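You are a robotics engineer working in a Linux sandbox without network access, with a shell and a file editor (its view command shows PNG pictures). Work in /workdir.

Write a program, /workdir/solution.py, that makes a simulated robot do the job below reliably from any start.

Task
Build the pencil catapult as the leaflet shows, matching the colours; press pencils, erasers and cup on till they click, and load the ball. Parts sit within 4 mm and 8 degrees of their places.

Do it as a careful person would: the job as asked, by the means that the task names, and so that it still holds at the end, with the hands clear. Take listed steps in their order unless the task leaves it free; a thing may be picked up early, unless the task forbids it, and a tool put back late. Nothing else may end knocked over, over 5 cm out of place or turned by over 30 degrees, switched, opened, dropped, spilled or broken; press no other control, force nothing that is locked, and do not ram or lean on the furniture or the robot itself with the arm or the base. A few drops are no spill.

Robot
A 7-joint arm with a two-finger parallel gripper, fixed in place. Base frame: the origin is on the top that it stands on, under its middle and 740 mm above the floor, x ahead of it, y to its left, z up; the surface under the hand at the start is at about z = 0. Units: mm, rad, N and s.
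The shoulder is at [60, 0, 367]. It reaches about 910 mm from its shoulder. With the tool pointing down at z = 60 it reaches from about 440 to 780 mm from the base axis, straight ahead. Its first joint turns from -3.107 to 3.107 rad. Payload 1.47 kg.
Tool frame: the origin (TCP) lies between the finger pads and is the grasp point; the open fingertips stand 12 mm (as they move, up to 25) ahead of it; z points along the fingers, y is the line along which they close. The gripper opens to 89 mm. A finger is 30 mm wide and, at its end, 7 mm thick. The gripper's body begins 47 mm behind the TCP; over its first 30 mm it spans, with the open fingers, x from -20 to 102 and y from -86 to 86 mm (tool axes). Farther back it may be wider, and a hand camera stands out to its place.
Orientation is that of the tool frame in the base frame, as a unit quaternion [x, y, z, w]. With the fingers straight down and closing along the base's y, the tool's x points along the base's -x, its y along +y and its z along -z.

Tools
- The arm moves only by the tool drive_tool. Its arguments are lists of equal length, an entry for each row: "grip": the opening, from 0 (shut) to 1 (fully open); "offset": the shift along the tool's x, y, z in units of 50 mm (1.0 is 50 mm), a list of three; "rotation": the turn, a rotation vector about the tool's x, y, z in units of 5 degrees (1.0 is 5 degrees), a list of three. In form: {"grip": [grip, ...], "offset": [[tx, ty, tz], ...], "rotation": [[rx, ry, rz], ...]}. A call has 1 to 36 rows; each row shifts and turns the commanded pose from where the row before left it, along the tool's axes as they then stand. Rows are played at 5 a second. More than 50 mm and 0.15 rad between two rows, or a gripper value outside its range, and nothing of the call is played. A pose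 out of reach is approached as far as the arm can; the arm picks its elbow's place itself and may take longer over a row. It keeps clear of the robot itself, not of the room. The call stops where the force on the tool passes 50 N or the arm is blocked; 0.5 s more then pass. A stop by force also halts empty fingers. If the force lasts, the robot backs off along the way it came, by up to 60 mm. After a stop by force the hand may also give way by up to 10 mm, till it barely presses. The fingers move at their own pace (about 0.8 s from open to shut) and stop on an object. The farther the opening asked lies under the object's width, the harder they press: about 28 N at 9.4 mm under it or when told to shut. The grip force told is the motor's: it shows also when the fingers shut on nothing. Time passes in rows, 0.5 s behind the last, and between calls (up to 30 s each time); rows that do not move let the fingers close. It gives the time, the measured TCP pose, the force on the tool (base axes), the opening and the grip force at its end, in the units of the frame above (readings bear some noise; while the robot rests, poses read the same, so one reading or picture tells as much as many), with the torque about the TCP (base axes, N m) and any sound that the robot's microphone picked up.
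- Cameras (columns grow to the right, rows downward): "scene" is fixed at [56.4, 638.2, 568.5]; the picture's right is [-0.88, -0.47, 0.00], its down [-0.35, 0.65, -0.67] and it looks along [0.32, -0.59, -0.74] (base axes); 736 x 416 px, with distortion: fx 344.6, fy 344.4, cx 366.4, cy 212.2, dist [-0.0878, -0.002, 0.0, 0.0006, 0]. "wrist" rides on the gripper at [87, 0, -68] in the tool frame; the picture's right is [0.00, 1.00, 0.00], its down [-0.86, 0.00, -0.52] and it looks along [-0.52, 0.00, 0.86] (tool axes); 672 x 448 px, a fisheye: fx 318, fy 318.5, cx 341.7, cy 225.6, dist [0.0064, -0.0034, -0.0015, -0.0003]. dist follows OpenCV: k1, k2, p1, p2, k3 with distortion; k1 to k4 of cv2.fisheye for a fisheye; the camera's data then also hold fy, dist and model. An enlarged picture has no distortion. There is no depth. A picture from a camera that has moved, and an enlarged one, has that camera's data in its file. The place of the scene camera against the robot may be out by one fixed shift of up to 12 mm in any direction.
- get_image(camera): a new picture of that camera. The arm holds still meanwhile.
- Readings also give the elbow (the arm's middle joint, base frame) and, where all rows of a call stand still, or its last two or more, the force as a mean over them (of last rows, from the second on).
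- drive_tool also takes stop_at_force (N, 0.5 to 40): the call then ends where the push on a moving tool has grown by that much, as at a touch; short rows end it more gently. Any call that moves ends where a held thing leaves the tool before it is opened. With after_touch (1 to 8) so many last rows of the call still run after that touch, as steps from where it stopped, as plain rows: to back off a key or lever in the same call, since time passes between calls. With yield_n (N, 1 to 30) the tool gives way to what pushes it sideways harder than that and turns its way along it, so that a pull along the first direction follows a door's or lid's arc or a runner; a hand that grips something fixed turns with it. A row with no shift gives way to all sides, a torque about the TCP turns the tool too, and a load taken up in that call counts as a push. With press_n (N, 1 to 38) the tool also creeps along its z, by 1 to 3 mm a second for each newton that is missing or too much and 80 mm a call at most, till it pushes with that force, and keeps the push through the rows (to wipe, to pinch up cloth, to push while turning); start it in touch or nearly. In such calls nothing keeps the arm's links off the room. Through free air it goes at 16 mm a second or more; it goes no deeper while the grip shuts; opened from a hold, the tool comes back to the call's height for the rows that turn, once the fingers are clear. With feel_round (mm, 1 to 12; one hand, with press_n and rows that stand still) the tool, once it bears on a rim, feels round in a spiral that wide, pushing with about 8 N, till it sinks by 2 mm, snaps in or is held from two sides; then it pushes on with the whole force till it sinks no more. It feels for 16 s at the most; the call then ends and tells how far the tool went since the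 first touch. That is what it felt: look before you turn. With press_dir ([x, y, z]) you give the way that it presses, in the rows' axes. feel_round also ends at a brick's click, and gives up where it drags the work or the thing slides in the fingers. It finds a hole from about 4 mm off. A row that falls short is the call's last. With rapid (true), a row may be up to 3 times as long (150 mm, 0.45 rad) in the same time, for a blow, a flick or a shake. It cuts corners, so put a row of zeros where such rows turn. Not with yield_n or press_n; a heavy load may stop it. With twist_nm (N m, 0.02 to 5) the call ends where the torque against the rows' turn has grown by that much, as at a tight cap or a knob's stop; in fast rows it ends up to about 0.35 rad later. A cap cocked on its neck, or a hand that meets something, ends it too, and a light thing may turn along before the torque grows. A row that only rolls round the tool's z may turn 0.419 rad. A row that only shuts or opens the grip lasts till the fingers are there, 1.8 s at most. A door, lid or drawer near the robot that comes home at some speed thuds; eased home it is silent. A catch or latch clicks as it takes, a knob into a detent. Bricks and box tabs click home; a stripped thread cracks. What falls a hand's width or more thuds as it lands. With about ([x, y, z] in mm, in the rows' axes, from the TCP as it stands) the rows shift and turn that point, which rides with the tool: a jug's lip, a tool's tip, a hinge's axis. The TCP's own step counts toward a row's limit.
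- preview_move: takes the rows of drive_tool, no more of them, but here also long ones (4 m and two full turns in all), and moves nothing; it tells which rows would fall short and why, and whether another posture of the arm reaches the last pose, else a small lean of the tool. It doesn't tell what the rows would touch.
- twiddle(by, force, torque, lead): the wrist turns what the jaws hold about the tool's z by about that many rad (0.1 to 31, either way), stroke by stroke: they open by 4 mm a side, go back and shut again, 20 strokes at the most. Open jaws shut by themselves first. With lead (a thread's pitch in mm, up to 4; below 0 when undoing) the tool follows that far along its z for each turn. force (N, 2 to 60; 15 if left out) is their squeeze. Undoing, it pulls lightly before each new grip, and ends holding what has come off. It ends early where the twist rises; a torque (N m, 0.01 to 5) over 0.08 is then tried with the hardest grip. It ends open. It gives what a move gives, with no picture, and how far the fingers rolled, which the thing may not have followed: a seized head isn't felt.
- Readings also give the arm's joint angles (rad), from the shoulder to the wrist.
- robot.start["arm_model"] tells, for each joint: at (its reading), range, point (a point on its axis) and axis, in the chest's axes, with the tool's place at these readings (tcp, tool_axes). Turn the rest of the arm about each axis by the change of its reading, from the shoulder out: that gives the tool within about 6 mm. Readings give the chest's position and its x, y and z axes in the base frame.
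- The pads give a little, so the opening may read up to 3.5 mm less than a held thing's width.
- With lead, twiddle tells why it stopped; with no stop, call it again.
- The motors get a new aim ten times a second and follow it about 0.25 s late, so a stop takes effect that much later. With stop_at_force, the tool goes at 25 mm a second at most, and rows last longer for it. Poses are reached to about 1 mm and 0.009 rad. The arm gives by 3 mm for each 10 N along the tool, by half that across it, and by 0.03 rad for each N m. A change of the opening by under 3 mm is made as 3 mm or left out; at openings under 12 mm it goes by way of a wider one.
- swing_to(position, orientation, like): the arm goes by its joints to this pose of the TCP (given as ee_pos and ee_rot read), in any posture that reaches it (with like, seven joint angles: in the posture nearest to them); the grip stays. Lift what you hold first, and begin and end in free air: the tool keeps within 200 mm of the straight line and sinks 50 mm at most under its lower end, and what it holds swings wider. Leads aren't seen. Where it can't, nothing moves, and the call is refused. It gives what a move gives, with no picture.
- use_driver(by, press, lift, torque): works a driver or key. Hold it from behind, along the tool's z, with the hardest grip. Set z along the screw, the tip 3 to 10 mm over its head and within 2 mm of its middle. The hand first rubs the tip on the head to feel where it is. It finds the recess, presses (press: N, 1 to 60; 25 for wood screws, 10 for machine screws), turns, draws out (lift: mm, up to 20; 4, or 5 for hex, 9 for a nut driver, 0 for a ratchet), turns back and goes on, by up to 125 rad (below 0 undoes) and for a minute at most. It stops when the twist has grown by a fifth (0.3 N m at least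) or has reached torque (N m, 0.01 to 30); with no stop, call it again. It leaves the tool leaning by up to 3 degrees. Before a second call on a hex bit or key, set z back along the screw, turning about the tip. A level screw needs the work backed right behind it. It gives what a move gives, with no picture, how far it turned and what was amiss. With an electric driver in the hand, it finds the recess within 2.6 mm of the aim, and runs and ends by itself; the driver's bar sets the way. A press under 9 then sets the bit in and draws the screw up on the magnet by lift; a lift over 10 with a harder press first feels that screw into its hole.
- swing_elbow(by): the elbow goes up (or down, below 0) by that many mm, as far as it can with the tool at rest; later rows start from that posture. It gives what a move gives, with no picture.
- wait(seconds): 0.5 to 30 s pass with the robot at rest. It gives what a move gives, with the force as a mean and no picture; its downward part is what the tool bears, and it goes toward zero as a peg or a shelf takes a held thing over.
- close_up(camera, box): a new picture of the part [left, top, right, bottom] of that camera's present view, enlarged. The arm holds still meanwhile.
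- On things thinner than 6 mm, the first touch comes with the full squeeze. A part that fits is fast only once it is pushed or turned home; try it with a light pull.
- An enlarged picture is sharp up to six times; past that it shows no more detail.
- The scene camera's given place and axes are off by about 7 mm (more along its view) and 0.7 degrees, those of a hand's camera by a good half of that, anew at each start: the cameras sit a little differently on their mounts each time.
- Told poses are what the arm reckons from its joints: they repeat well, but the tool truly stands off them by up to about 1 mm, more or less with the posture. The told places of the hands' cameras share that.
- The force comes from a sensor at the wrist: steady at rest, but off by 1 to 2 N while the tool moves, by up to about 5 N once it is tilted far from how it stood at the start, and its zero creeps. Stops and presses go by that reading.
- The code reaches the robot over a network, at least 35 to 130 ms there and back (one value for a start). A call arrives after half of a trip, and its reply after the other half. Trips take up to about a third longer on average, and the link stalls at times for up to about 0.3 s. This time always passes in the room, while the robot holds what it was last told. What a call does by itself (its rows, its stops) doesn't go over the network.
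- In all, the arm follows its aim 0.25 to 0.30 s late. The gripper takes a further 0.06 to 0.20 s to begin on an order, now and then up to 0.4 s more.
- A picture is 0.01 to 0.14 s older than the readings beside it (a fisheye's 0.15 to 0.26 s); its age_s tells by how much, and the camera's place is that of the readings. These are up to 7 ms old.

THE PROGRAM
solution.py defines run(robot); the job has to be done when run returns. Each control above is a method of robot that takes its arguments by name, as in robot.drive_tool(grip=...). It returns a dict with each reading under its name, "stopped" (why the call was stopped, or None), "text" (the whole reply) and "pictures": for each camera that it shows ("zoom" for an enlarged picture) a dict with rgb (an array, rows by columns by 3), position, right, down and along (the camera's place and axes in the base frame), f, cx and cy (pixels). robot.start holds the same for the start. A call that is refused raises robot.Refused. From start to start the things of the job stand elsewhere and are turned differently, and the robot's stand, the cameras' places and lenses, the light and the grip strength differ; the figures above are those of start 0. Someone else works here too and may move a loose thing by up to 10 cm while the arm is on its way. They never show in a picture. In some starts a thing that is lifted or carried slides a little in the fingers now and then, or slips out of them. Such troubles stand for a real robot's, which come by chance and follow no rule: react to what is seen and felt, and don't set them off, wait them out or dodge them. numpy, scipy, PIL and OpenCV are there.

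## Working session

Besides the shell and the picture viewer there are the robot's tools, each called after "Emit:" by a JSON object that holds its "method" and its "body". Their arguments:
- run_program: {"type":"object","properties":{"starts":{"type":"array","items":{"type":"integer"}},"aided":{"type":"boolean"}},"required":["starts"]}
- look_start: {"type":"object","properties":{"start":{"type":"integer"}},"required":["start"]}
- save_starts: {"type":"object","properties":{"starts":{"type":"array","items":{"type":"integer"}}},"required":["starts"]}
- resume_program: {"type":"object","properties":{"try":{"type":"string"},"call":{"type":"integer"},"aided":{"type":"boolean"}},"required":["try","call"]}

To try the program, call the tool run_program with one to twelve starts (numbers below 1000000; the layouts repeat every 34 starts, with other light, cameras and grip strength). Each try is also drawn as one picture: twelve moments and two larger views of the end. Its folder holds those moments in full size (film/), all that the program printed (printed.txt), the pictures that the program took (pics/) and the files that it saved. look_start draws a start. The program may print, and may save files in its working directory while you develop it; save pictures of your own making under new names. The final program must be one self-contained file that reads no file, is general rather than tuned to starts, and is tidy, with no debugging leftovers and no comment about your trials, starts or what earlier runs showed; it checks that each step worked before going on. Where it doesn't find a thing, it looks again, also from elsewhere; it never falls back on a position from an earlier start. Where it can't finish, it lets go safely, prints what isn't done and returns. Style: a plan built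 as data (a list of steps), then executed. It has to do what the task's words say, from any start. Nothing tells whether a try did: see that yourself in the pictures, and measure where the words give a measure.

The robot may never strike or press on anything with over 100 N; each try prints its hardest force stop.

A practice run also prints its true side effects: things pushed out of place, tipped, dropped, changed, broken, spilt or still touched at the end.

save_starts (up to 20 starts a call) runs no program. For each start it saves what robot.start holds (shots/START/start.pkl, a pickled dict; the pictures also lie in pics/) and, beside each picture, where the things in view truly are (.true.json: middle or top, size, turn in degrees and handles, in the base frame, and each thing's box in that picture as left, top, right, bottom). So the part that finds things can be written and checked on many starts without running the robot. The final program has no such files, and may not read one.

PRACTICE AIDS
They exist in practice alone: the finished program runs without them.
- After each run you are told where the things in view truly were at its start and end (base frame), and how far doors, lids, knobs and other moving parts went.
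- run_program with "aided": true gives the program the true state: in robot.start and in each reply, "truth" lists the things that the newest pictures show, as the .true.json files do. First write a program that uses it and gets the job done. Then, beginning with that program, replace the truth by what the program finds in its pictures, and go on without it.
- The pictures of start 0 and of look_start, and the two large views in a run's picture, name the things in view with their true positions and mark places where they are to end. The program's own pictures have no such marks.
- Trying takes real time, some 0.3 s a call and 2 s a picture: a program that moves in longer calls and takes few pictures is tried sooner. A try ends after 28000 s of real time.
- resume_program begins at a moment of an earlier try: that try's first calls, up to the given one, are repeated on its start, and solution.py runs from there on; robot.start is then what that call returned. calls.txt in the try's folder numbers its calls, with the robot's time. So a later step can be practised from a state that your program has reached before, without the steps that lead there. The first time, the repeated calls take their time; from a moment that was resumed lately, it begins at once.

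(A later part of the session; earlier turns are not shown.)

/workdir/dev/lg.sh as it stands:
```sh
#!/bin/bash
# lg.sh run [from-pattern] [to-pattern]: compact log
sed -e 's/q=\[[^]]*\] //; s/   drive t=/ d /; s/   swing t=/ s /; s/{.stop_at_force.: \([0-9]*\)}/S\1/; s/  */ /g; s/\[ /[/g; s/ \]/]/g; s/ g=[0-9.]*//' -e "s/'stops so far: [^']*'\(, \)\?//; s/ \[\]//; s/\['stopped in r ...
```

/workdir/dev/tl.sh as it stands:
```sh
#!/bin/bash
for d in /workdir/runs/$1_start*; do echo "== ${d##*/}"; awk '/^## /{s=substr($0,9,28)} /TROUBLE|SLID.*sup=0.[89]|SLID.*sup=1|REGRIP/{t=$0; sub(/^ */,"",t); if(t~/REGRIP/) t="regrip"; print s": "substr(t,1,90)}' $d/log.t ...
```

Emit:
{"method": "run_program", "body": {"starts": [12,19,36,38,39,44,47,48,49,50,51,52]}}

```text
start 12: the program ran to its end; ended at 887 s after 586 calls; force stops 0; side effects: none; picture: runs/025_start12/film.png
truly, at the start (base frame, mm): black spacer tube middle [374.0, 730.0, 29.0], turned 77.0 degrees; black spacer tube middle [432.0, 171.0, 8.0], turned -90.0 degrees; black spacer tube middle [338.0, 93.0, 29.0], turned 78.0 degrees; black spacer tube middle [345.0, 661.0, 29.0], turned -118.0 degrees; notched bearing block middle [308.0, 600.0, 20.0], turned -90.0 degrees; white keeper bar middle [233.0, 600.0, 24.0], turned -90.0 degrees; notched bearing block middle [308.0, 190.0, 20.0], turned -90.0 degrees; white keeper bar middle [233.0, 190.0, 24.0], turned -90.0 degrees; throwing arm middle [166.0, 400.0, 30.0], turned -90.0 degrees; cork ball middle [246.0, 73.0, 22.0], turned 104.0 degrees; red jumbo pencil middle [378.0, 575.0, 63.0], turned -90.0 degrees; red cap eraser middle [155.0, 124.0, 19.0], turned -124.0 degrees; yellow jumbo pencil middle [378.0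, 215.0, 63.0], turned -90.0 degrees; yellow cap eraser middle [188.0, 615.0, 19.0], turned 34.0 degrees; green jumbo pencil middle [378.0, 155.0, 63.0], turned -90.0 degrees; green cap eraser middle [90.0, 538.0, 8.0], turned 102.0 degrees
truly, at the end (base frame, mm): black spacer tube middle [247.0, 398.0, 47.0], turned -90.0 degrees; black spacer tube middle [318.0, 342.0, 47.0], turned 136.0 degrees; black spacer tube middle [246.0, 342.0, 47.0], turned 52.0 degrees; black spacer tube middle [319.0, 397.0, 47.0], turned 4.0 degrees; notched bearing block middle [247.0, 371.0, 74.0], turned 90.0 degrees; white keeper bar middle [247.0, 371.0, 87.0], turned -90.0 degrees; notched bearing block middle [319.0, 371.0, 74.0], turned -90.0 degrees; white keeper bar middle [320.0, 371.0, 87.0], turned -90.0 degrees; throwing arm middle [284.0, 396.0, 80.0], turned -90.0 degrees; cork ball middle [284.0, 480.0, 103.0], turned 130.0 degrees; red cap eraser middle [247.0, 398.0, 111.0], turned 105.0 degrees; yellow cap eraser middle [247.0, 342.0, 111.0], turned 60.0 degrees; green cap eraser middle [319.0, 398.0, 111.0], turned 75.0 degrees; blue cap eraser middle [319.0, 342.0, 111.0], turned 45.0 degrees; orange throwing cup middle [284.0, 481.0, 94.0], turned -11.0 degrees; catapult base middle [283.0, 395.0, 42.0], turned -90.0 degrees
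BUILT 882.1

start 19: the program ran to its end; ended at 711 s after 511 calls; force stops 0; side effects: none; picture: runs/025_start19/film.png
truly, at the start (base frame, mm): black spacer tube middle [362.0, 483.0, 29.0], turned 57.0 degrees; black spacer tube middle [312.0, -42.0, 29.0], turned 75.0 degrees; black spacer tube middle [366.0, -90.0, 29.0], turned 164.0 degrees; black spacer tube middle [322.0, 474.0, 29.0], turned -85.0 degrees; notched bearing block middle [455.0, 347.0, 20.0], turned 101.0 degrees; white keeper bar middle [283.0, 450.0, 24.0], turned -90.0 degrees; notched bearing block middle [371.0, 37.0, 20.0], turned -91.0 degrees; white keeper bar middle [283.0, 40.0, 24.0], turned -90.0 degrees; throwing arm middle [216.0, 250.0, 30.0], turned -90.0 degrees; cork ball middle [307.0, -117.0, 11.0], turned -14.0 degrees; red jumbo pencil middle [428.0, 425.0, 63.0], turned -90.0 degrees; red cap eraser middle [258.0, -92.0, 19.0], turned -69.0 degrees; yellow jumbo pencil middle [428.0, 65.0, 63.0], turned -90.0 degrees; yellow cap eraser middle [195.0, 544.0, 19.0], turned 12.0 degrees; green jumbo pencil middle [428.0, 5.0, 63.0], turned -90.0 degrees; green cap eraser middle [202.0, 398.0, 19.0], turned 159.0 degrees
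truly, at the end (base frame, mm): black spacer tube middle [298.0, 248.0, 47.0], turned 25.0 degrees; black spacer tube middle [370.0, 248.0, 47.0], turned -97.0 degrees; notched bearing block middle [370.0, 220.0, 74.0], turned 90.0 degrees; white keeper bar middle [297.0, 220.0, 87.0], turned -91.0 degrees; notched bearing block middle [298.0, 221.0, 74.0], turned -90.0 degrees; white keeper bar middle [369.0, 220.0, 87.0], turned 90.0 degrees; throwing arm middle [334.0, 246.0, 80.0], turned -90.0 degrees; cork ball middle [334.0, 329.0, 103.0], turned -140.0 degrees; red cap eraser middle [297.0, 248.0, 111.0], turned 170.0 degrees; yellow cap eraser middle [297.0, 192.0, 111.0], turned 164.0 degrees; green cap eraser middle [369.0, 248.0, 111.0], turned 46.0 degrees; blue cap eraser middle [369.0, 192.0, 111.0], turned -134.0 degrees; orange throwing cup middle [334.0, 331.0, 94.0], turned 105.0 degrees; catapult base middle [333.0, 245.0, 42.0], turned -90.0 degrees; catapult kit board middle [313.0, 245.0, 16.0], turned -90.0 degrees; catapult leaflet middle [583.0, 245.0, 133.0], turned -90.0 degrees
BUILT 706.6

start 36: the program ran to its end; ended at 684 s after 517 calls; force stops 0; side effects: none; picture: runs/025_start36/film.png
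truly, at the start (base frame, mm): black spacer tube middle [497.0, 578.0, 8.0], turned 96.0 degrees; black spacer tube middle [502.0, 51.0, 8.0], turned 92.0 degrees; black spacer tube middle [345.0, -70.0, 21.0], turned 176.0 degrees; black spacer tube middle [389.0, 611.0, 29.0], turned 158.0 degrees; notched bearing block middle [358.0, 500.0, 20.0], turned -90.0 degrees; white keeper bar middle [283.0, 500.0, 24.0], turned -90.0 degrees; notched bearing block middle [350.0, 125.0, 20.0], turned -54.0 degrees; white keeper bar middle [283.0, 90.0, 24.0], turned -90.0 degrees; throwing arm middle [216.0, 300.0, 30.0], turned -90.0 degrees; cork ball middle [291.0, -12.0, 22.0], turned 59.0 degrees; red jumbo pencil middle [428.0, 475.0, 63.0], turned -90.0 degrees; red cap eraser middle [222.0, 24.0, 19.0], turned 89.0 degrees; yellow jumbo pencil middle [428.0, 115.0, 63.0], turned -90.0 degrees; yellow cap eraser middle [215.0, 617.0, 19.0], turned -54.0 degrees; green jumbo pencil middle [428.0, 55.0, 63.0], turned -90.0 degrees; green cap eraser middle [140.0, 478.0, 8.0], turned 153.0 degrees
truly, at the end (base frame, mm): black spacer tube middle [369.0, 299.0, 47.0], turned -180.0 degrees; black spacer tube middle [297.0, 243.0, 47.0], turned 15.0 degrees; black spacer tube middle [298.0, 299.0, 47.0], turned 99.0 degrees; notched bearing block middle [298.0, 272.0, 74.0], turned -90.0 degrees; white keeper bar middle [297.0, 271.0, 87.0], turned -91.0 degrees; notched bearing block middle [370.0, 272.0, 74.0], turned 90.0 degrees; white keeper bar middle [369.0, 271.0, 87.0], turned -89.0 degrees; throwing arm middle [334.0, 297.0, 80.0], turned -90.0 degrees; cork ball middle [333.0, 383.0, 103.0], turned 119.0 degrees; red cap eraser middle [297.0, 299.0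, 111.0], turned 45.0 degrees; yellow cap eraser middle [297.0, 243.0, 111.0], turned 46.0 degrees; green cap eraser middle [369.0, 299.0, 111.0], turned -45.0 degrees; blue cap eraser middle [369.0, 243.0, 111.0], turned -74.0 degrees; orange throwing cup middle [334.0, 382.0, 94.0], turned 59.0 degrees; catapult base middle [333.0, 296.0, 42.0], turned -90.0 degrees; catapult kit board middle [313.0, 295.0, 16.0], turned -90.0 degrees
BUILT 679.1

start 38: the program ran to its end; ended at 762 s after 555 calls; force stops 0; side effects: none; picture: runs/025_start38/film.png
truly, at the start (base frame, mm): black spacer tube middle [324.0, 560.0, 29.0], turned -57.0 degrees; black spacer tube middle [394.0, -25.0, 29.0], turned -15.0 degrees; black spacer tube middle [434.0, -74.0, 29.0], turned 12.0 degrees; black spacer tube middle [396.0, 480.0, 29.0], turned 144.0 degrees; notched bearing block middle [444.0, 331.0, 20.0], turned -94.0 degrees; white keeper bar middle [283.0, 450.0, 24.0], turned -90.0 degrees; notched bearing block middle [358.0, 40.0, 20.0], turned -90.0 degrees; white keeper bar middle [283.0, 40.0, 24.0], turned -90.0 degrees; throwing arm middle [216.0, 250.0, 30.0], turned -90.0 degrees; cork ball middle [311.0, -47.0, 22.0], turned -18.0 degrees; red jumbo pencil middle [428.0, 425.0, 63.0], turned -90.0 degrees; red cap eraser middle [242.0, 26.0, 19.0], turned -131.0 degrees; yellow jumbo pencil middle [428.0, 65.0, 63.0], turned -90.0 degrees; yellow cap eraser middle [196.0, 525.0, 19.0], turned 99.0 degrees; green jumbo pencil middle [428.0, 5.0, 63.0], turned -90.0 degrees; green cap eraser middle [195.0, 448.0, 19.0], turned 33.0 degrees
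truly, at the end (base frame, mm): black spacer tube middle [297.0, 249.0, 47.0], turned 33.0 degrees; black spacer tube middle [369.0, 249.0, 47.0], turned 62.0 degrees; notched bearing block middle [370.0, 221.0, 74.0], turned -90.0 degrees; white keeper bar middle [297.0, 221.0, 87.0], turned -92.0 degrees; notched bearing block middle [297.0, 221.0, 74.0], turned -90.0 degrees; white keeper bar middle [369.0, 221.0, 87.0], turned -89.0 degrees; throwing arm middle [334.0, 246.0, 80.0], turned -90.0 degrees; cork ball middle [333.0, 332.0, 103.0], turned 51.0 degrees; red cap eraser middle [297.0, 248.0, 111.0], turned 29.0 degrees; yellow cap eraser middle [297.0, 192.0, 111.0], turned 149.0 degrees; green cap eraser middle [369.0, 248.0, 111.0], turned 30.0 degrees; blue cap eraser middle [369.0, 192.0, 111.0], turned 76.0 degrees; orange throwing cup middle [334.0, 332.0, 94.0], turned 122.0 degrees; catapult base middle [333.0, 245.0, 42.0], turned -90.0 degrees; catapult kit board middle [313.0, 245.0, 16.0], turned -90.0 degrees; catapult leaflet middle [581.0, 264.0, 133.0], turned -89.0 degrees
BUILT 757.0

start 39: the program ran to its end; ended at 922 s after 617 calls; force stops 0; side effects: none; picture: runs/025_start39/film.png
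truly, at the start (base frame, mm): black spacer tube middle [456.0, 524.0, 29.0], turned -172.0 degrees; black spacer tube middle [453.0, -70.0, 29.0], turned 17.0 degrees; black spacer tube middle [392.0, 9.0, 29.0], turned 178.0 degrees; black spacer tube middle [266.0, 559.0, 29.0], turned -157.0 degrees; notched bearing block middle [358.0, 450.0, 20.0], turned -90.0 degrees; white keeper bar middle [283.0, 450.0, 24.0], turned -90.0 degrees; notched bearing block middle [333.0, 38.0, 20.0], turned 104.0 degrees; white keeper bar middle [283.0, 40.0, 24.0], turned -90.0 degrees; throwing arm middle [216.0, 250.0, 30.0], turned -90.0 degrees; cork ball middle [359.0, -92.0, 22.0], turned -58.0 degrees; red jumbo pencil middle [428.0, 425.0, 63.0], turned -90.0 degrees; red cap eraser middle [243.0, -6.0, 19.0], turned 131.0 degrees; yellow jumbo pencil middle [428.0, 65.0, 63.0], turned -90.0 degrees; yellow cap eraser middle [132.0, 505.0, 8.0], turned 46.0 degrees; green jumbo pencil middle [428.0, 5.0, 63.0], turned -90.0 degrees; green cap eraser middle [129.0, 395.0, 8.0], turned 127.0 degrees
truly, at the end (base frame, mm): black spacer tube middle [368.0, 248.0, 47.0], turned 119.0 degrees; black spacer tube middle [297.0, 193.0, 47.0], turned 13.0 degrees; black spacer tube middle [297.0, 249.0, 47.0], turned 142.0 degrees; notched bearing block middle [296.0, 221.0, 74.0], turned -90.0 degrees; white keeper bar middle [297.0, 221.0, 87.0], turned -90.0 degrees; notched bearing block middle [369.0, 221.0, 74.0], turned -91.0 degrees; white keeper bar middle [369.0, 221.0, 87.0], turned -90.0 degrees; throwing arm middle [333.0, 246.0, 80.0], turned -90.0 degrees; cork ball middle [332.0, 332.0, 103.0], turned -13.0 degrees; red cap eraser middle [297.0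, 249.0, 111.0], turned 90.0 degrees; yellow cap eraser middle [297.0, 193.0, 111.0], turned 165.0 degrees; green cap eraser middle [369.0, 248.0, 111.0], turned -180.0 degrees; blue cap eraser middle [369.0, 192.0, 111.0], turned 30.0 degrees; orange throwing cup middle [333.0, 332.0, 94.0], turned 108.0 degrees; catapult base middle [333.0, 245.0, 42.0], turned -90.0 degrees; catapult kit board middle [313.0, 245.0, 16.0], turned -90.0 degrees
BUILT 917.8

start 44: the program ran to its end; ended at 880 s after 582 calls; force stops 0; side effects: none; picture: runs/025_start44/film.png
truly, at the start (base frame, mm): black spacer tube middle [456.0, 675.0, 29.0], turned 50.0 degrees; black spacer tube middle [452.0, 62.0, 29.0], turned -62.0 degrees; black spacer tube middle [268.0, 45.0, 29.0], turned -110.0 degrees; black spacer tube middle [279.0, 716.0, 8.0], turned 172.0 degrees; notched bearing block middle [448.0, 393.0, 20.0], turned -81.0 degrees; white keeper bar middle [283.0, 550.0, 24.0], turned -90.0 degrees; notched bearing block middle [358.0, 140.0, 20.0], turned -90.0 degrees; white keeper bar middle [283.0, 140.0, 24.0], turned -90.0 degrees; throwing arm middle [216.0, 350.0, 30.0], turned -90.0 degrees; cork ball middle [441.0, 8.0, 22.0], turned -162.0 degrees; red jumbo pencil middle [428.0, 525.0, 63.0], turned -90.0 degrees; red cap eraser middle [224.0, 54.0, 19.0], turned -109.0 degrees; yellow jumbo pencil middle [428.0, 165.0, 63.0], turned -90.0 degrees; yellow cap eraser middle [236.0, 571.0, 19.0], turned 23.0 degrees; green jumbo pencil middle [428.0, 105.0, 63.0], turned -90.0 degrees; green cap eraser middle [145.0, 547.0, 8.0], turned 99.0 degrees
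truly, at the end (base frame, mm): black spacer tube middle [370.0, 348.0, 47.0], turned -78.0 degrees; black spacer tube middle [297.0, 347.0, 47.0], turned 166.0 degrees; notched bearing block middle [370.0, 321.0, 74.0], turned -90.0 degrees; white keeper bar middle [297.0, 320.0, 87.0], turned -90.0 degrees; notched bearing block middle [297.0, 320.0, 74.0], turned -89.0 degrees; white keeper bar middle [370.0, 321.0, 87.0], turned -90.0 degrees; throwing arm middle [334.0, 345.0, 80.0], turned -89.0 degrees; cork ball middle [335.0, 430.0, 103.0], turned -145.0 degrees; red cap eraser middle [297.0, 348.0, 111.0], turned 105.0 degrees; yellow cap eraser middle [297.0, 292.0, 111.0], turned 104.0 degrees; green cap eraser middle [369.0, 348.0, 111.0], turned 61.0 degrees; blue cap eraser middle [369.0, 292.0, 111.0], turned -59.0 degrees; orange throwing cup middle [333.0, 431.0, 94.0], turned -60.0 degrees; catapult base middle [333.0, 345.0, 42.0], turned -90.0 degrees; catapult kit board middle [313.0, 345.0, 16.0], turned -90.0 degrees; catapult leaflet middle [582.0, 336.0, 133.0], turned -89.0 degrees
BUILT 875.6

start 47: the program ran to its end; ended at 771 s after 563 calls; force stops 0; side effects: none; picture: runs/025_start47/film.png
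truly, at the start (base frame, mm): black spacer tube middle [356.0, 574.0, 29.0], turned 35.0 degrees; black spacer tube middle [239.0, -104.0, 29.0], turned 43.0 degrees; black spacer tube middle [371.0, -120.0, 22.0], turned -130.0 degrees; black spacer tube middle [287.0, 578.0, 29.0], turned 80.0 degrees; notched bearing block middle [364.0, 419.0, 20.0], turned -54.0 degrees; white keeper bar middle [283.0, 450.0, 24.0], turned -90.0 degrees; notched bearing block middle [358.0, 40.0, 20.0], turned -90.0 degrees; white keeper bar middle [283.0, 40.0, 24.0], turned -90.0 degrees; throwing arm middle [216.0, 249.0, 30.0], turned -90.0 degrees; cork ball middle [472.0, -113.0, 11.0], turned 49.0 degrees; red jumbo pencil middle [428.0, 425.0, 63.0], turned -90.0 degrees; red cap eraser middle [226.0, 4.0, 19.0], turned 144.0 degrees; yellow jumbo pencil middle [428.0, 65.0, 63.0], turned -90.0 degrees; yellow cap eraser middle [107.0, 464.0, 8.0], turned -74.0 degrees; green jumbo pencil middle [428.0, 5.0, 63.0], turned -90.0 degrees; green cap eraser middle [203.0, 425.0, 30.0], turned -90.0 degrees
truly, at the end (base frame, mm): black spacer tube middle [369.0, 248.0, 47.0], turned -47.0 degrees; notched bearing block middle [297.0, 221.0, 74.0], turned -89.0 degrees; white keeper bar middle [297.0, 221.0, 87.0], turned -91.0 degrees; notched bearing block middle [369.0, 220.0, 74.0], turned -91.0 degrees; white keeper bar middle [369.0, 220.0, 87.0], turned -90.0 degrees; throwing arm middle [333.0, 246.0, 80.0], turned -90.0 degrees; cork ball middle [335.0, 332.0, 103.0], turned 101.0 degrees; red cap eraser middle [297.0, 248.0, 111.0], turned 75.0 degrees; yellow cap eraser middle [297.0, 192.0, 111.0], turned 45.0 degrees; green cap eraser middle [369.0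, 248.0, 111.0], turned -179.0 degrees; blue cap eraser middle [369.0, 192.0, 111.0], turned -30.0 degrees; orange throwing cup middle [334.0, 331.0, 94.0], turned 106.0 degrees; catapult base middle [333.0, 245.0, 42.0], turned -90.0 degrees; catapult kit board middle [313.0, 245.0, 16.0], turned -90.0 degrees; catapult leaflet middle [583.0, 245.0, 133.0], turned -90.0 degrees
BUILT 766.8

start 48: the program ran to its end; ended at 900 s after 612 calls; force stops 0; side effects: none; picture: runs/025_start48/film.png
truly, at the start (base frame, mm): black spacer tube middle [423.0, 524.0, 29.0], turned 106.0 degrees; black spacer tube middle [366.0, -149.0, 29.0], turned 139.0 degrees; black spacer tube middle [448.0, -107.0, 29.0], turned 58.0 degrees; black spacer tube middle [453.0, 489.0, 29.0], turned -148.0 degrees; notched bearing block middle [358.0, 400.0, 20.0], turned -90.0 degrees; white keeper bar middle [283.0, 400.0, 24.0], turned -90.0 degrees; notched bearing block middle [326.0, 9.0, 20.0], turned 101.0 degrees; white keeper bar middle [283.0, -10.0, 24.0], turned -90.0 degrees; throwing arm middle [216.0, 200.0, 30.0], turned -90.0 degrees; cork ball middle [280.0, -167.0, 11.0], turned 103.0 degrees; red jumbo pencil middle [428.0, 375.0, 63.0], turned -90.0 degrees; red cap eraser middle [241.0, -128.0, 19.0], turned -36.0 degrees; yellow jumbo pencil middle [428.0, 15.0, 63.0], turned -90.0 degrees; yellow cap eraser middle [242.0, 462.0, 19.0], turned 158.0 degrees; green jumbo pencil middle [428.0, -45.0, 63.0], turned -90.0 degrees; green cap eraser middle [124.0, 392.0, 8.0], turned -92.0 degrees
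truly, at the end (base frame, mm): notched bearing block middle [298.0, 171.0, 74.0], turned -90.0 degrees; white keeper bar middle [297.0, 170.0, 87.0], turned -90.0 degrees; notched bearing block middle [370.0, 171.0, 74.0], turned -90.0 degrees; white keeper bar middle [369.0, 170.0, 87.0], turned -90.0 degrees; throwing arm middle [334.0, 196.0, 80.0], turned -90.0 degrees; cork ball middle [336.0, 282.0, 103.0], turned 111.0 degrees; red cap eraser middle [297.0, 199.0, 111.0], turned 90.0 degrees; yellow cap eraser middle [297.0, 143.0, 111.0], turned 0.0 degrees; green cap eraser middle [369.0, 199.0, 111.0], turned 45.0 degrees; blue cap eraser middle [369.0, 143.0, 111.0], turned 105.0 degrees; orange throwing cup middle [334.0, 281.0, 94.0], turned -174.0 degrees; catapult base middle [333.0, 196.0, 42.0], turned -90.0 degrees; catapult kit board middle [313.0, 195.0, 16.0], turned -90.0 degrees; catapult leaflet middle [577.0, 216.0, 133.0], turned -89.0 degrees
BUILT 895.5

start 49: the program ran to its end; ended at 815 s after 570 calls; force stops 0; side effects: none; picture: runs/025_start49/film.png
truly, at the start (base frame, mm): black spacer tube middle [860.0, 227.0, 8.0], turned -59.0 degrees; black spacer tube middle [358.0, -270.0, 29.0], turned 117.0 degrees; black spacer tube middle [216.0, -173.0, 22.0], turned -54.0 degrees; black spacer tube middle [817.0, 122.0, 8.0], turned 50.0 degrees; notched bearing block middle [677.0, 171.0, 20.0], turned -135.0 degrees; white keeper bar middle [624.0, 224.0, 24.0], turned -135.0 degrees; notched bearing block middle [617.0, -2.0, 20.0], turned -159.0 degrees; white keeper bar middle [334.0, -66.0, 24.0], turned -135.0 degrees; throwing arm middle [435.0, 130.0, 30.0], turned -135.0 degrees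; cork ball middle [308.0, -213.0, 22.0], turned 55.0 degrees; red jumbo pencil middle [709.0, 104.0, 63.0], turned -135.0 degrees; red cap eraser middle [256.0, -47.0, 19.0], turned 23.0 degrees; yellow jumbo pencil middle [455.0, -151.0, 63.0], turned -135.0 degrees; yellow cap eraser middle [649.0, 333.0, 19.0], turned -98.0 degrees; green jumbo pencil middle [412.0, -193.0, 63.0], turned -135.0 degrees; green cap eraser middle [566.0, 273.0, 19.0], turned 143.0 degrees
truly, at the end (base frame, mm): black spacer tube middle [492.0, 71.0, 47.0], turned -103.0 degrees; black spacer tube middle [452.0, 32.0, 47.0], turned 153.0 degrees; black spacer tube middle [543.0, 21.0, 47.0], turned 135.0 degrees; notched bearing block middle [472.0, 51.0, 74.0], turned 45.0 degrees; white keeper bar middle [472.0, 52.0, 87.0], turned -135.0 degrees; notched bearing block middle [523.0, 0.0, 74.0], turned -135.0 degrees; white keeper bar middle [523.0, 1.0, 87.0], turned -135.0 degrees; throwing arm middle [515.0, 44.0, 80.0], turned -135.0 degrees; cork ball middle [574.0, 103.0, 103.0], turned -172.0 degrees; red cap eraser middle [492.0, 71.0, 111.0], turned -30.0 degrees; yellow cap eraser middle [452.0, 32.0, 111.0], turned 45.0 degrees; green cap eraser middle [543.0, 20.0, 111.0], turned 44.0 degrees; blue cap eraser middle [503.0, -19.0, 111.0], turned -14.0 degrees; orange throwing cup middle [575.0, 104.0, 94.0], turned 144.0 degrees; catapult base middle [515.0, 44.0, 42.0], turned -135.0 degrees; catapult kit board middle [501.0, 58.0, 16.0], turned -135.0 degrees
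BUILT 809.8

start 50: the program ran to its end; ended at 806 s after 578 calls; force stops 0; side effects: none; picture: runs/025_start50/film.png
truly, at the start (base frame, mm): black spacer tube middle [398.0, 624.0, 29.0], turned 85.0 degrees; black spacer tube middle [456.0, 112.0, 29.0], turned -157.0 degrees; black spacer tube middle [315.0, 106.0, 29.0], turned 66.0 degrees; black spacer tube middle [249.0, 733.0, 29.0], turned 10.0 degrees; notched bearing block middle [358.0, 600.0, 20.0], turned -90.0 degrees; white keeper bar middle [283.0, 600.0, 24.0], turned -90.0 degrees; notched bearing block middle [344.0, 205.0, 20.0], turned 103.0 degrees; white keeper bar middle [283.0, 190.0, 24.0], turned -90.0 degrees; throwing arm middle [216.0, 400.0, 30.0], turned -90.0 degrees; cork ball middle [378.0, 47.0, 22.0], turned -64.0 degrees; red jumbo pencil middle [428.0, 575.0, 63.0], turned -90.0 degrees; red cap eraser middle [219.0, 66.0, 19.0], turned -174.0 degrees; yellow jumbo pencil middle [428.0, 215.0, 63.0], turned -90.0 degrees; yellow cap eraser middle [125.0, 656.0, 8.0], turned 112.0 degrees; green jumbo pencil middle [428.0, 155.0, 63.0], turned -90.0 degrees; green cap eraser middle [168.0, 539.0, 19.0], turned -9.0 degrees
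truly, at the end (base frame, mm): black spacer tube middle [369.0, 398.0, 47.0], turned 75.0 degrees; black spacer tube middle [297.0, 342.0, 47.0], turned -104.0 degrees; black spacer tube middle [368.0, 342.0, 47.0], turned 121.0 degrees; black spacer tube middle [297.0, 398.0, 47.0], turned -93.0 degrees; notched bearing block middle [297.0, 371.0, 74.0], turned 90.0 degrees; white keeper bar middle [297.0, 371.0, 87.0], turned -91.0 degrees; notched bearing block middle [369.0, 371.0, 74.0], turned 90.0 degrees; white keeper bar middle [369.0, 371.0, 87.0], turned -89.0 degrees; throwing arm middle [333.0, 396.0, 80.0], turned -90.0 degrees; cork ball middle [335.0, 483.0, 103.0], turned 29.0 degrees; red cap eraser middle [297.0, 399.0, 111.0], turned -30.0 degrees; yellow cap eraser middle [297.0, 343.0, 111.0], turned 134.0 degrees; green cap eraser middle [369.0, 399.0, 111.0], turned 105.0 degrees; blue cap eraser middle [369.0, 343.0, 111.0], turned -165.0 degrees; orange throwing cup middle [333.0, 481.0, 94.0], turned -95.0 degrees; catapult base middle [333.0, 396.0, 42.0], turned -90.0 degrees
BUILT 801.0

start 51: the program ran to its end; ended at 778 s after 595 calls; force stops 0; side effects: none; picture: runs/025_start51/film.png
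truly, at the start (base frame, mm): black spacer tube middle [435.0, 549.0, 29.0], turned -116.0 degrees; black spacer tube middle [462.0, -57.0, 29.0], turned 167.0 degrees; black spacer tube middle [278.0, -98.0, 29.0], turned -31.0 degrees; black spacer tube middle [329.0, 613.0, 8.0], turned 179.0 degrees; notched bearing block middle [383.0, 420.0, 20.0], turned 70.0 degrees; white keeper bar middle [283.0, 450.0, 24.0], turned -90.0 degrees; notched bearing block middle [445.0, 145.0, 20.0], turned 69.0 degrees; white keeper bar middle [283.0, 40.0, 24.0], turned -90.0 degrees; throwing arm middle [216.0, 249.0, 30.0], turned -90.0 degrees; cork ball middle [328.0, -52.0, 22.0], turned -143.0 degrees; red jumbo pencil middle [428.0, 425.0, 63.0], turned -90.0 degrees; red cap eraser middle [221.0, -31.0, 19.0], turned -53.0 degrees; yellow jumbo pencil middle [428.0, 65.0, 63.0], turned -90.0 degrees; yellow cap eraser middle [129.0, 543.0, 8.0], turned 91.0 degrees; green jumbo pencil middle [428.0, 5.0, 63.0], turned -90.0 degrees; green cap eraser middle [105.0, 440.0, 8.0], turned 159.0 degrees
truly, at the end (base frame, mm): black spacer tube middle [369.0, 248.0, 47.0], turned 91.0 degrees; black spacer tube middle [298.0, 249.0, 47.0], turned -150.0 degrees; notched bearing block middle [298.0, 220.0, 74.0], turned 90.0 degrees; white keeper bar middle [297.0, 220.0, 87.0], turned -90.0 degrees; notched bearing block middle [369.0, 220.0, 74.0], turned 90.0 degrees; white keeper bar middle [369.0, 220.0, 87.0], turned -89.0 degrees; throwing arm middle [333.0, 244.0, 80.0], turned -89.0 degrees; cork ball middle [334.0, 329.0, 103.0], turned -88.0 degrees; red cap eraser middle [297.0, 248.0, 111.0], turned 1.0 degrees; yellow cap eraser middle [297.0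, 192.0, 111.0], turned 164.0 degrees; green cap eraser middle [369.0, 248.0, 111.0], turned 44.0 degrees; blue cap eraser middle [369.0, 192.0, 111.0], turned 60.0 degrees; orange throwing cup middle [332.0, 330.0, 94.0], turned -163.0 degrees; catapult base middle [333.0, 245.0, 42.0], turned -90.0 degrees; catapult kit board middle [313.0, 245.0, 16.0], turned -90.0 degrees; catapult leaflet middle [586.0, 265.0, 133.0], turned -90.0 degrees
BUILT 773.5

start 52: the program ran to its end; ended at 785 s after 588 calls; force stops 0; side effects: none; picture: runs/025_start52/film.png
truly, at the start (base frame, mm): black spacer tube middle [341.0, 615.0, 8.0], turned -100.0 degrees; black spacer tube middle [256.0, -120.0, 21.0], turned 36.0 degrees; black spacer tube middle [454.0, -37.0, 29.0], turned 111.0 degrees; black spacer tube middle [387.0, 567.0, 29.0], turned -52.0 degrees; notched bearing block middle [358.0, 450.0, 20.0], turned -90.0 degrees; white keeper bar middle [283.0, 450.0, 24.0], turned -90.0 degrees; notched bearing block middle [358.0, 40.0, 20.0], turned -90.0 degrees; white keeper bar middle [283.0, 40.0, 24.0], turned -90.0 degrees; throwing arm middle [216.0, 250.0, 30.0], turned -90.0 degrees; cork ball middle [383.0, -62.0, 22.0], turned -173.0 degrees; red jumbo pencil middle [428.0, 425.0, 63.0], turned -90.0 degrees; red cap eraser middle [213.0, -39.0, 19.0], turned -84.0 degrees; yellow jumbo pencil middle [428.0, 65.0, 63.0], turned -90.0 degrees; yellow cap eraser middle [224.0, 504.0, 19.0], turned 99.0 degrees; green jumbo pencil middle [428.0, 5.0, 63.0], turned -90.0 degrees; green cap eraser middle [133.0, 428.0, 8.0], turned -63.0 degrees
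truly, at the end (base frame, mm): black spacer tube middle [298.0, 248.0, 47.0], turned 75.0 degrees; black spacer tube middle [370.0, 248.0, 47.0], turned -121.0 degrees; notched bearing block middle [297.0, 220.0, 74.0], turned -89.0 degrees; white keeper bar middle [296.0, 220.0, 87.0], turned -90.0 degrees; notched bearing block middle [369.0, 220.0, 74.0], turned -91.0 degrees; white keeper bar middle [369.0, 221.0, 87.0], turned -89.0 degrees; throwing arm middle [334.0, 244.0, 80.0], turned -89.0 degrees; cork ball middle [334.0, 328.0, 104.0], turned -115.0 degrees; red cap eraser middle [297.0, 248.0, 111.0], turned 61.0 degrees; yellow cap eraser middle [297.0, 192.0, 111.0], turned 149.0 degrees; green cap eraser middle [369.0, 248.0, 111.0], turned 135.0 degrees; blue cap eraser middle [369.0, 192.0, 111.0], turned 31.0 degrees; orange throwing cup middle [333.0, 330.0, 94.0], turned 136.0 degrees; catapult base middle [333.0, 245.0, 42.0], turned -90.0 degrees; catapult kit board middle [313.0, 245.0, 16.0], turned -90.0 degrees; catapult leaflet middle [583.0, 245.0, 133.0], turned -90.0 degrees
BUILT 780.2
```

```bash
cd /workdir; cp solution.py tmp/sol_025_dev.py; mkdir -p bak; rm -rf bak/src025; cp -r src bak/src025; dev/tl.sh 025 | grep -v "regrip"; grep -h "^leaflet\|^kit" runs/025_start*/log.txt | cut -c1-110 | paste - - | cut -c1-170
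```

```text
== 025_start12
== 025_start19
== 025_start36
== 025_start38
== 025_start39
1 4, block on blue and green: TROUBLE the block is not where it was
1 7, blue eraser on its pencil: TROUBLE no hold serves for the blue eraser
1 7, blue eraser on its pencil: TROUBLE no hold serves for the blue eraser
== 025_start44
1 3, tube on the yellow pencil: fit#35 SLID tube v51 sup=0.81 n=40 d=[ 1.52  0.62 -0.82] [0.24 2.41 0.24]
== 025_start47
1 3, tube on the green pencil: TROUBLE the tube did not come up
1 3, tube on the green pencil: TROUBLE the tube slipped out of the fingers
== 025_start48
1 9, ball in the cup: TROUBLE no free way to the next pose
== 025_start49
== 025_start50
1 3, tube on the green pencil: TROUBLE a swing was stopped: the held thing left the tool; the commanded pose is now the m
1 3, tube on the green pencil: TROUBLE the tube slipped out of the fingers
1 4, block on yellow and red: TROUBLE the block is not where it was
== 025_start51
1 7, red eraser on its pencil: TROUBLE the red eraser is not where it was
== 025_start52
1 2, red pencil in its socket: fit#56 SLID red pencil v34 sup=0.90 n=43 d=[ 0.81 -0.12 26.81] [ 0.02  1.06 -0.  ]
1 4, block on blue and green: fit#79 SLID block v61 sup=0.81 n=98 d=[-1.2   0.45  1.4 ] [-0.01 -0.66 -0.06]
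1 7, green eraser on its penci: TROUBLE the green eraser was not gripped
1 7, green eraser on its penci: TROUBLE the green eraser is not where it was
leaflet 2 [222.91  16.81 132.11]	kit [283.01 393.89  -0.2 ] [-0.92  0.7   6.21] [0.84 0.86 0.85] missing []
leaflet 2 [226.37  -0.01 132.06]	kit [332.77 245.22   0.92] [ 0.18 -2.96  0.14] [0.9  0.94 0.96] missing []
leaflet 2 [226.11   0.33 131.99]	kit [333.32 295.45   0.27] [-1.46  0.02  1.25] [1.01 0.99 1.  ] missing []
leaflet 2 [224.07  18.19 132.05]	kit [333.24 245.36   0.21] [-2.1   2.95 -0.5 ] [0.83 0.83 0.83] missing []
leaflet 2 [226.1   -0.35 132.02]	kit [332.01 245.49   0.25] [-0.31 -0.71  3.93] [0.92 0.92 0.91] missing []
leaflet 2 [225.93  -9.96 132.13]	kit [333.11 344.55   0.12] [-2.12 -1.4   5.91] [0.95 0.92 0.92] missing []
leaflet 2 [226.55  -0.32 132.03]	kit [332.52 244.63   0.36] [3.43 0.78 3.43] [0.88 0.9  0.92] missing []
leaflet 2 [220.19  21.05 132.04]	kit [333.43 195.81  -0.02] [ 2.65  0.07 -3.21] [0.96 0.84 0.79] missing []
leaflet 2 [225.94   0.25 131.91]	kit [515.21  43.55   1.13] [-0.71  1.64  7.56] [0.95 0.95 0.96] missing []
leaflet 2 [221.68  -3.61 132.  ]	kit [333.08 396.37  -0.26] [-2.79 -1.07 -1.81] [0.83 0.82 0.82] missing []
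leaflet 2 [229.4   19.95 132.  ]	kit [332.5  246.37   0.35] [ 4.94  0.08 -4.05] [1.06 1.01 1.01] missing []
leaflet 2 [225.98   0.08 132.01]	kit [333.33 245.31   0.11] [-0.4   2.34 -4.46] [0.86 0.85 0.84] missing []
```

```bash
cd /workdir && ls && wc -l src/*.py && cat build.sh && dev/lg.sh 025_start39 "blue eraser on" "green eraser on" | head -80
```

```text
__pycache__
bak
build.sh
dev
mk.sh
pics
runs
shots
solution.py
src
start0
tmp
   174 src/10_geometry.py
    34 src/20_kit.py
   186 src/25_shapes.py
   135 src/30_hand.py
   185 src/35_view.py
   211 src/37_fit.py
   106 src/38_search.py
   294 src/40_arm.py
   262 src/50_plan.py
   183 src/55_scene.py
   508 src/60_build.py
  2278 total
#!/bin/bash
cd /workdir; cat src/*.py > solution.py
if [ -n "$1" ]; then cat dev/common.py >> solution.py; for f in "$@"; do cat dev/$f.py >> solution.py; done; fi
python3 -m py_compile solution.py
## step 7, blue eraser on its pencil
 plan REGRIP to [-260. 355. 8.][-0. -1. 0.] blue eraser at [-57. -135. 19.] axis [-0.86 0.51 0.] c=12.5 op=51.5 pick z[0.07 0.11 -0.99] place z[0.13 -0. -0.99] x[-0.99 0. -0.13] held [12. 18. 22.] 51.
 s 494.2 [-13.2 -179.1 181.7] dq=0.02 op=29.9
 s 495.4 [-13. -178.8 121.3] dq=0.08 op=29.9
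 d 496.9 [-13.1 -178.7 121.3] F=[0.5 0.2 -0.3] op=51.2 
 d 498.6 [-65. -147.9 86.8] F=[0.1 -0.1 -0.4] op=50.8 
 fit#72 measure blue eraser v[87, 89] sup=0.97/0.95 n=93 d=[0.17 -0.15 0.29] [-0.62 -1.05 0.09] at [-41.02 -144.58 19.77]
 fit#73 measure blue eraser v[87, 89] sup=0.61/0.60 n=90 d=[3.27 -2.13 0.03] [0.05 0.09 -0.34] at [-69.35 -128.01 19.17]
 s 530.4 [-36.2 -137. 147.7] dq=0.03 op=51.2
 s 532.1 [-56.8 -116.6 123.1] dq=0.03 op=50.8
 s 535.3 [-92.8 -219.7 82.9] dq=0.01 op=50.8
 s 537.3 [-43.4 -225.3 128.] dq=0.01 op=50.8
 s 538.3 [-43.7 -224.9 67.7] dq=0.00 op=51.2
 fit#74 measure blue eraser v[90, 91] sup=0.95/0.93 n=96 d=[-0.05 -0.8 -0.27] [0.62 1.03 -0.76] at [-41.19 -145.59 19.12]
 fit#75 measure blue eraser v[90, 91] sup=0.60/0.60 n=84 d=[2.02 -1.99 -0.26] [0.63 1.05 -0.59] at [-70.4 -127.97 19.13]
 TROUBLE no hold serves for the blue eraser
 d 540.8 S9 [-43.6 -225.2 83.7] F=[0.7 1.3 -1.1] op=51.2 
 plan REGRIP to [-260. 355. 8.][-0. -1. 0.] blue eraser at [-57. -136. 19.] axis [-0.86 0.52 0.] c=12.5 op=51.5 pick z[0.07 0.11 -0.99] place z[0.13 -0. -0.99] x[-0.99 0. -0.13] held [11. 18. 21.] 40.
 s 573.4 [-12.4 -178.6 180.9] dq=0.01 op=51.2
 s 574.5 [-13.1 -178.7 120.9] dq=0.09 op=50.8
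 d 575.3 [-13. -178.8 121.1] F=[0.5 -0. -0.2] op=50.8 
 d 577.0 [-63.8 -147.5 86.1] F=[0.1 -0. -0.3] op=50.8 
 fit#76 measure blue eraser v[92, 94] sup=0.97/0.94 n=93 d=[0.39 0.72 0.29] [-0.67 -1.11 0.71] at [-40.68 -144.67 19.82]
 fit#77 measure blue eraser v[92, 94] sup=0.62/0.61 n=89 d=[3.64 -1.01 0.7] [-1.07 -1.77 1.01] at [-68.96 -128.03 19.17]
 s 608.8 [-36.2 -137.6 146.1] dq=0.01 op=50.8
 s 610.4 [-55.9 -116.7 122.7] dq=0.03 op=50.8
 s 613.6 [-91.9 -219.2 82.9] dq=0.03 op=50.8
 s 615.6 [-43. -225.3 128.3] dq=0.01 op=50.8
 s 616.7 [-43.2 -225.4 67.5] dq=0.01 op=50.8
 fit#78 measure blue eraser v[95, 96] sup=0.95/0.92 n=96 d=[-0.7 -0.58 -0.29] [0.67 1.1 -0.75] at [-41.5 -145.46 19.12]
 fit#79 measure blue eraser v[95, 96] sup=0.61/0.58 n=84 d=[1.55 -1.86 -0.25] [0.69 1.17 -0.14] at [-70.59 -128.03 19.19]
 d 621.0 [-43.2 -225.4 67.8] F=[0.7 1.4 -1.1] op=0.0 
 s 623.0 [-43.6 -225.8 258.] dq=0.12 op=0.0
 s 625.4 [48.3 -450.8 149.] dq=0.10 op=0.0
 s 627.9 [-28.5 -136.3 150.3] dq=0.01 op=0.0
 s 629.0 [-27.7 -136.8 90.1] dq=0.01 op=0.0
 d 631.5 S5 [-28.1 -136. 43.4] F=[0.5 0.6 -0.8] op=0.0 
 d 635.0 S4 [-54.8 -148.8 42.9] F=[0.7 0.5 -0.6] op=0.0 
 d 636.8 S5 [-27.7 -136.9 43.5] F=[0.6 0.7 -0.7] op=0.0 
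 d 637.8 [-28.8 -138. 90.9] F=[0.5 0.8 -1.4] op=0.0 
 TROUBLE no hold serves for the blue eraser
 s 639.3 [-27.8 -138.4 210.8] dq=0.02 op=0.0
 s 641.8 [155.4 -195.4 213.] dq=0.04 op=0.0
 s 644.3 [-34.8 -144.1 191.8] dq=0.01 op=0.0
 s 647.1 [-11.3 -214.4 160.7] dq=0.01 op=0.0
 s 649.5 [-27.5 -187.3 180.2] dq=0.00 op=0.0
 search v[97, 98, 99] 4.7s [('blue eraser', [-77.0, -135.0, 20.0])]
 plan REGRIP to [-140. 385. 8.][-0. -1. 0.] blue eraser at [-77. -135. 20.] axis [-0.47 0.88 -0.02] c=9.7 op=31.4 pick z[0.13 -0.25 -0.96] place z[-0. 0.26 -0.97] x[0. 0.97 0.26] held [3. 0. 23.] 69.4
 s 682.2 [-127. -171.2 123.9] dq=0.02 op=0.0
 d 683.6 [-126. -171.2 123.7] F=[0.4 -0.3 0.3] op=30.8 
 d 684.8 [-72.8 -143.5 87.4] F=[-0. -0.5 -0.3] op=30.8 
 fit#80 measure blue eraser v[100, 102] sup=0.97/0.97 n=116 d=[-0.3 -0.62 -0.47] [1.18 0.63 0.17] at [-69.11 -151.49 19.17]
 fit#81 measure blue eraser v[100, 102] sup=0.59/0.57 n=92 d=[0.5 -2.2 -0.4] [1.19 0.64 0.1] at [-85.57 -120.92 19.23]
 d 685.8 [-73.2 -143.9 87.9] F=[-0. -0.7 0.2] op=30.8 
 d 688.2 S6 [-73.2 -144.4 40.4] F=[0.1 -0.3 0.2] op=30.8 
 d 689.4 [-73.2 -144.5 40.4] F=[0.1 -0.7 0.1] op=11.6 
 d 690.9 S20 [-72.8 -144. 62.8] F=[0.3 -0.6 0.] op=11.6 
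 d 691.6 [-73.6 -144. 87.7] F=[0.4 -0.4 -0.4] op=11.6 
 s 693.4 [-73.5 -143.7 208.2] dq=0.16 op=11.6
 swing REFUSED [0.28 -0.07 0.53 2.55 2.83 -0.75 -1.02] [0.81 0.37 0.27 2.12 1.48 -0.18 -0.67] it found no way there; nothing moved
 s 695.0 [78.9 -0.2 214.7] dq=0.01 op=11.6
 s 696.6 [96.5 208.7 219.5] dq=0.05 op=11.6
 swing REFUSED [0.83 0.36 0.26 2.13 1.43 -0.18 -0.62] [1.35 0.81 0.01 1.68 0.12 0.4 -0.32] it found no way there; nothing moved
 s 698.3 [-16.7 360.5 177.3] dq=0.03 op=11.6
 s 699.8 [-139.7 395.1 87.9] dq=0.03 op=11.6
 fit#82 measure_hold blue eraser v[103] sup=0.99/0.99 n=27 d=[0.43 -0.37 0.38] [-0.05 0.63 0.19] at [-140.19 403.33 66.23]
 fit#83 measure_hold blue eraser v[103] sup=0.94/0.94 n=27 d=[0.73 -0.36 0.11] [-0.05 0.83 0.2] at [-140.18 403.57 66.59]
 d 701.7 [-139.3 394.8 71.2] F=[0.1 0.5 0.] op=11.6 
 d 704.0 S6 [-140.1 394.4 39.2] F=[0.4 0.4 -0.5] op=11.6 
 d 706.2 S3 [-139.7 394.9 28.5] F=[0.1 0.4 -0.3] op=11.6 STOP
 d 707.0 [-139.7 394.9 28.5] F=[-0.2 0.4 -0.1] op=11.6 
 d 707.9 [-139.7 394.8 28.4] F=[0. 0.1 -0.5] op=24.0 
 d 709.3 [-139.9 395. 86.2] F=[0.5 0.4 -0.4] op=24.0 
 plan blue eraser at [-140. 385. 7.] axis [-0. -1. -0.] c=6.9 op=31.4 pick z[0. 0.71 -0.7] place z[-0.61 -0.35 -0.71] x[0.61 0.35 -0.71] held [4. 0. 38.] 0.6s
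 s 711.6 [-79.6 372.9 126.3] dq=0.09 op=24.0
 d 712.8 [-80.2 373.2 125.8] F=[0.6 1.1 -0.7] op=30.8 
 d 714.0 [-140.2 373.2 90.6] F=[0.6 1.1 -1.1] op=30.8 
 fit#84 measure blue eraser v[104, 106] sup=1.00/1.00 n=75 d=[0.08 -0.02 1.39] [-0.2 0. 0.2] at [-139.92 403.49 8.3]
 fit#85 measure blue eraser v[104, 106] sup=0.63/0.63 n=75 d=[0.1 0.48 1.37] [-0.16 -0. 0.33] at [-139.85 367.49 8.3]
 d 714.9 [-140. 373.2 92.1] F=[0.7 0.9 -1.] op=30.8 
```

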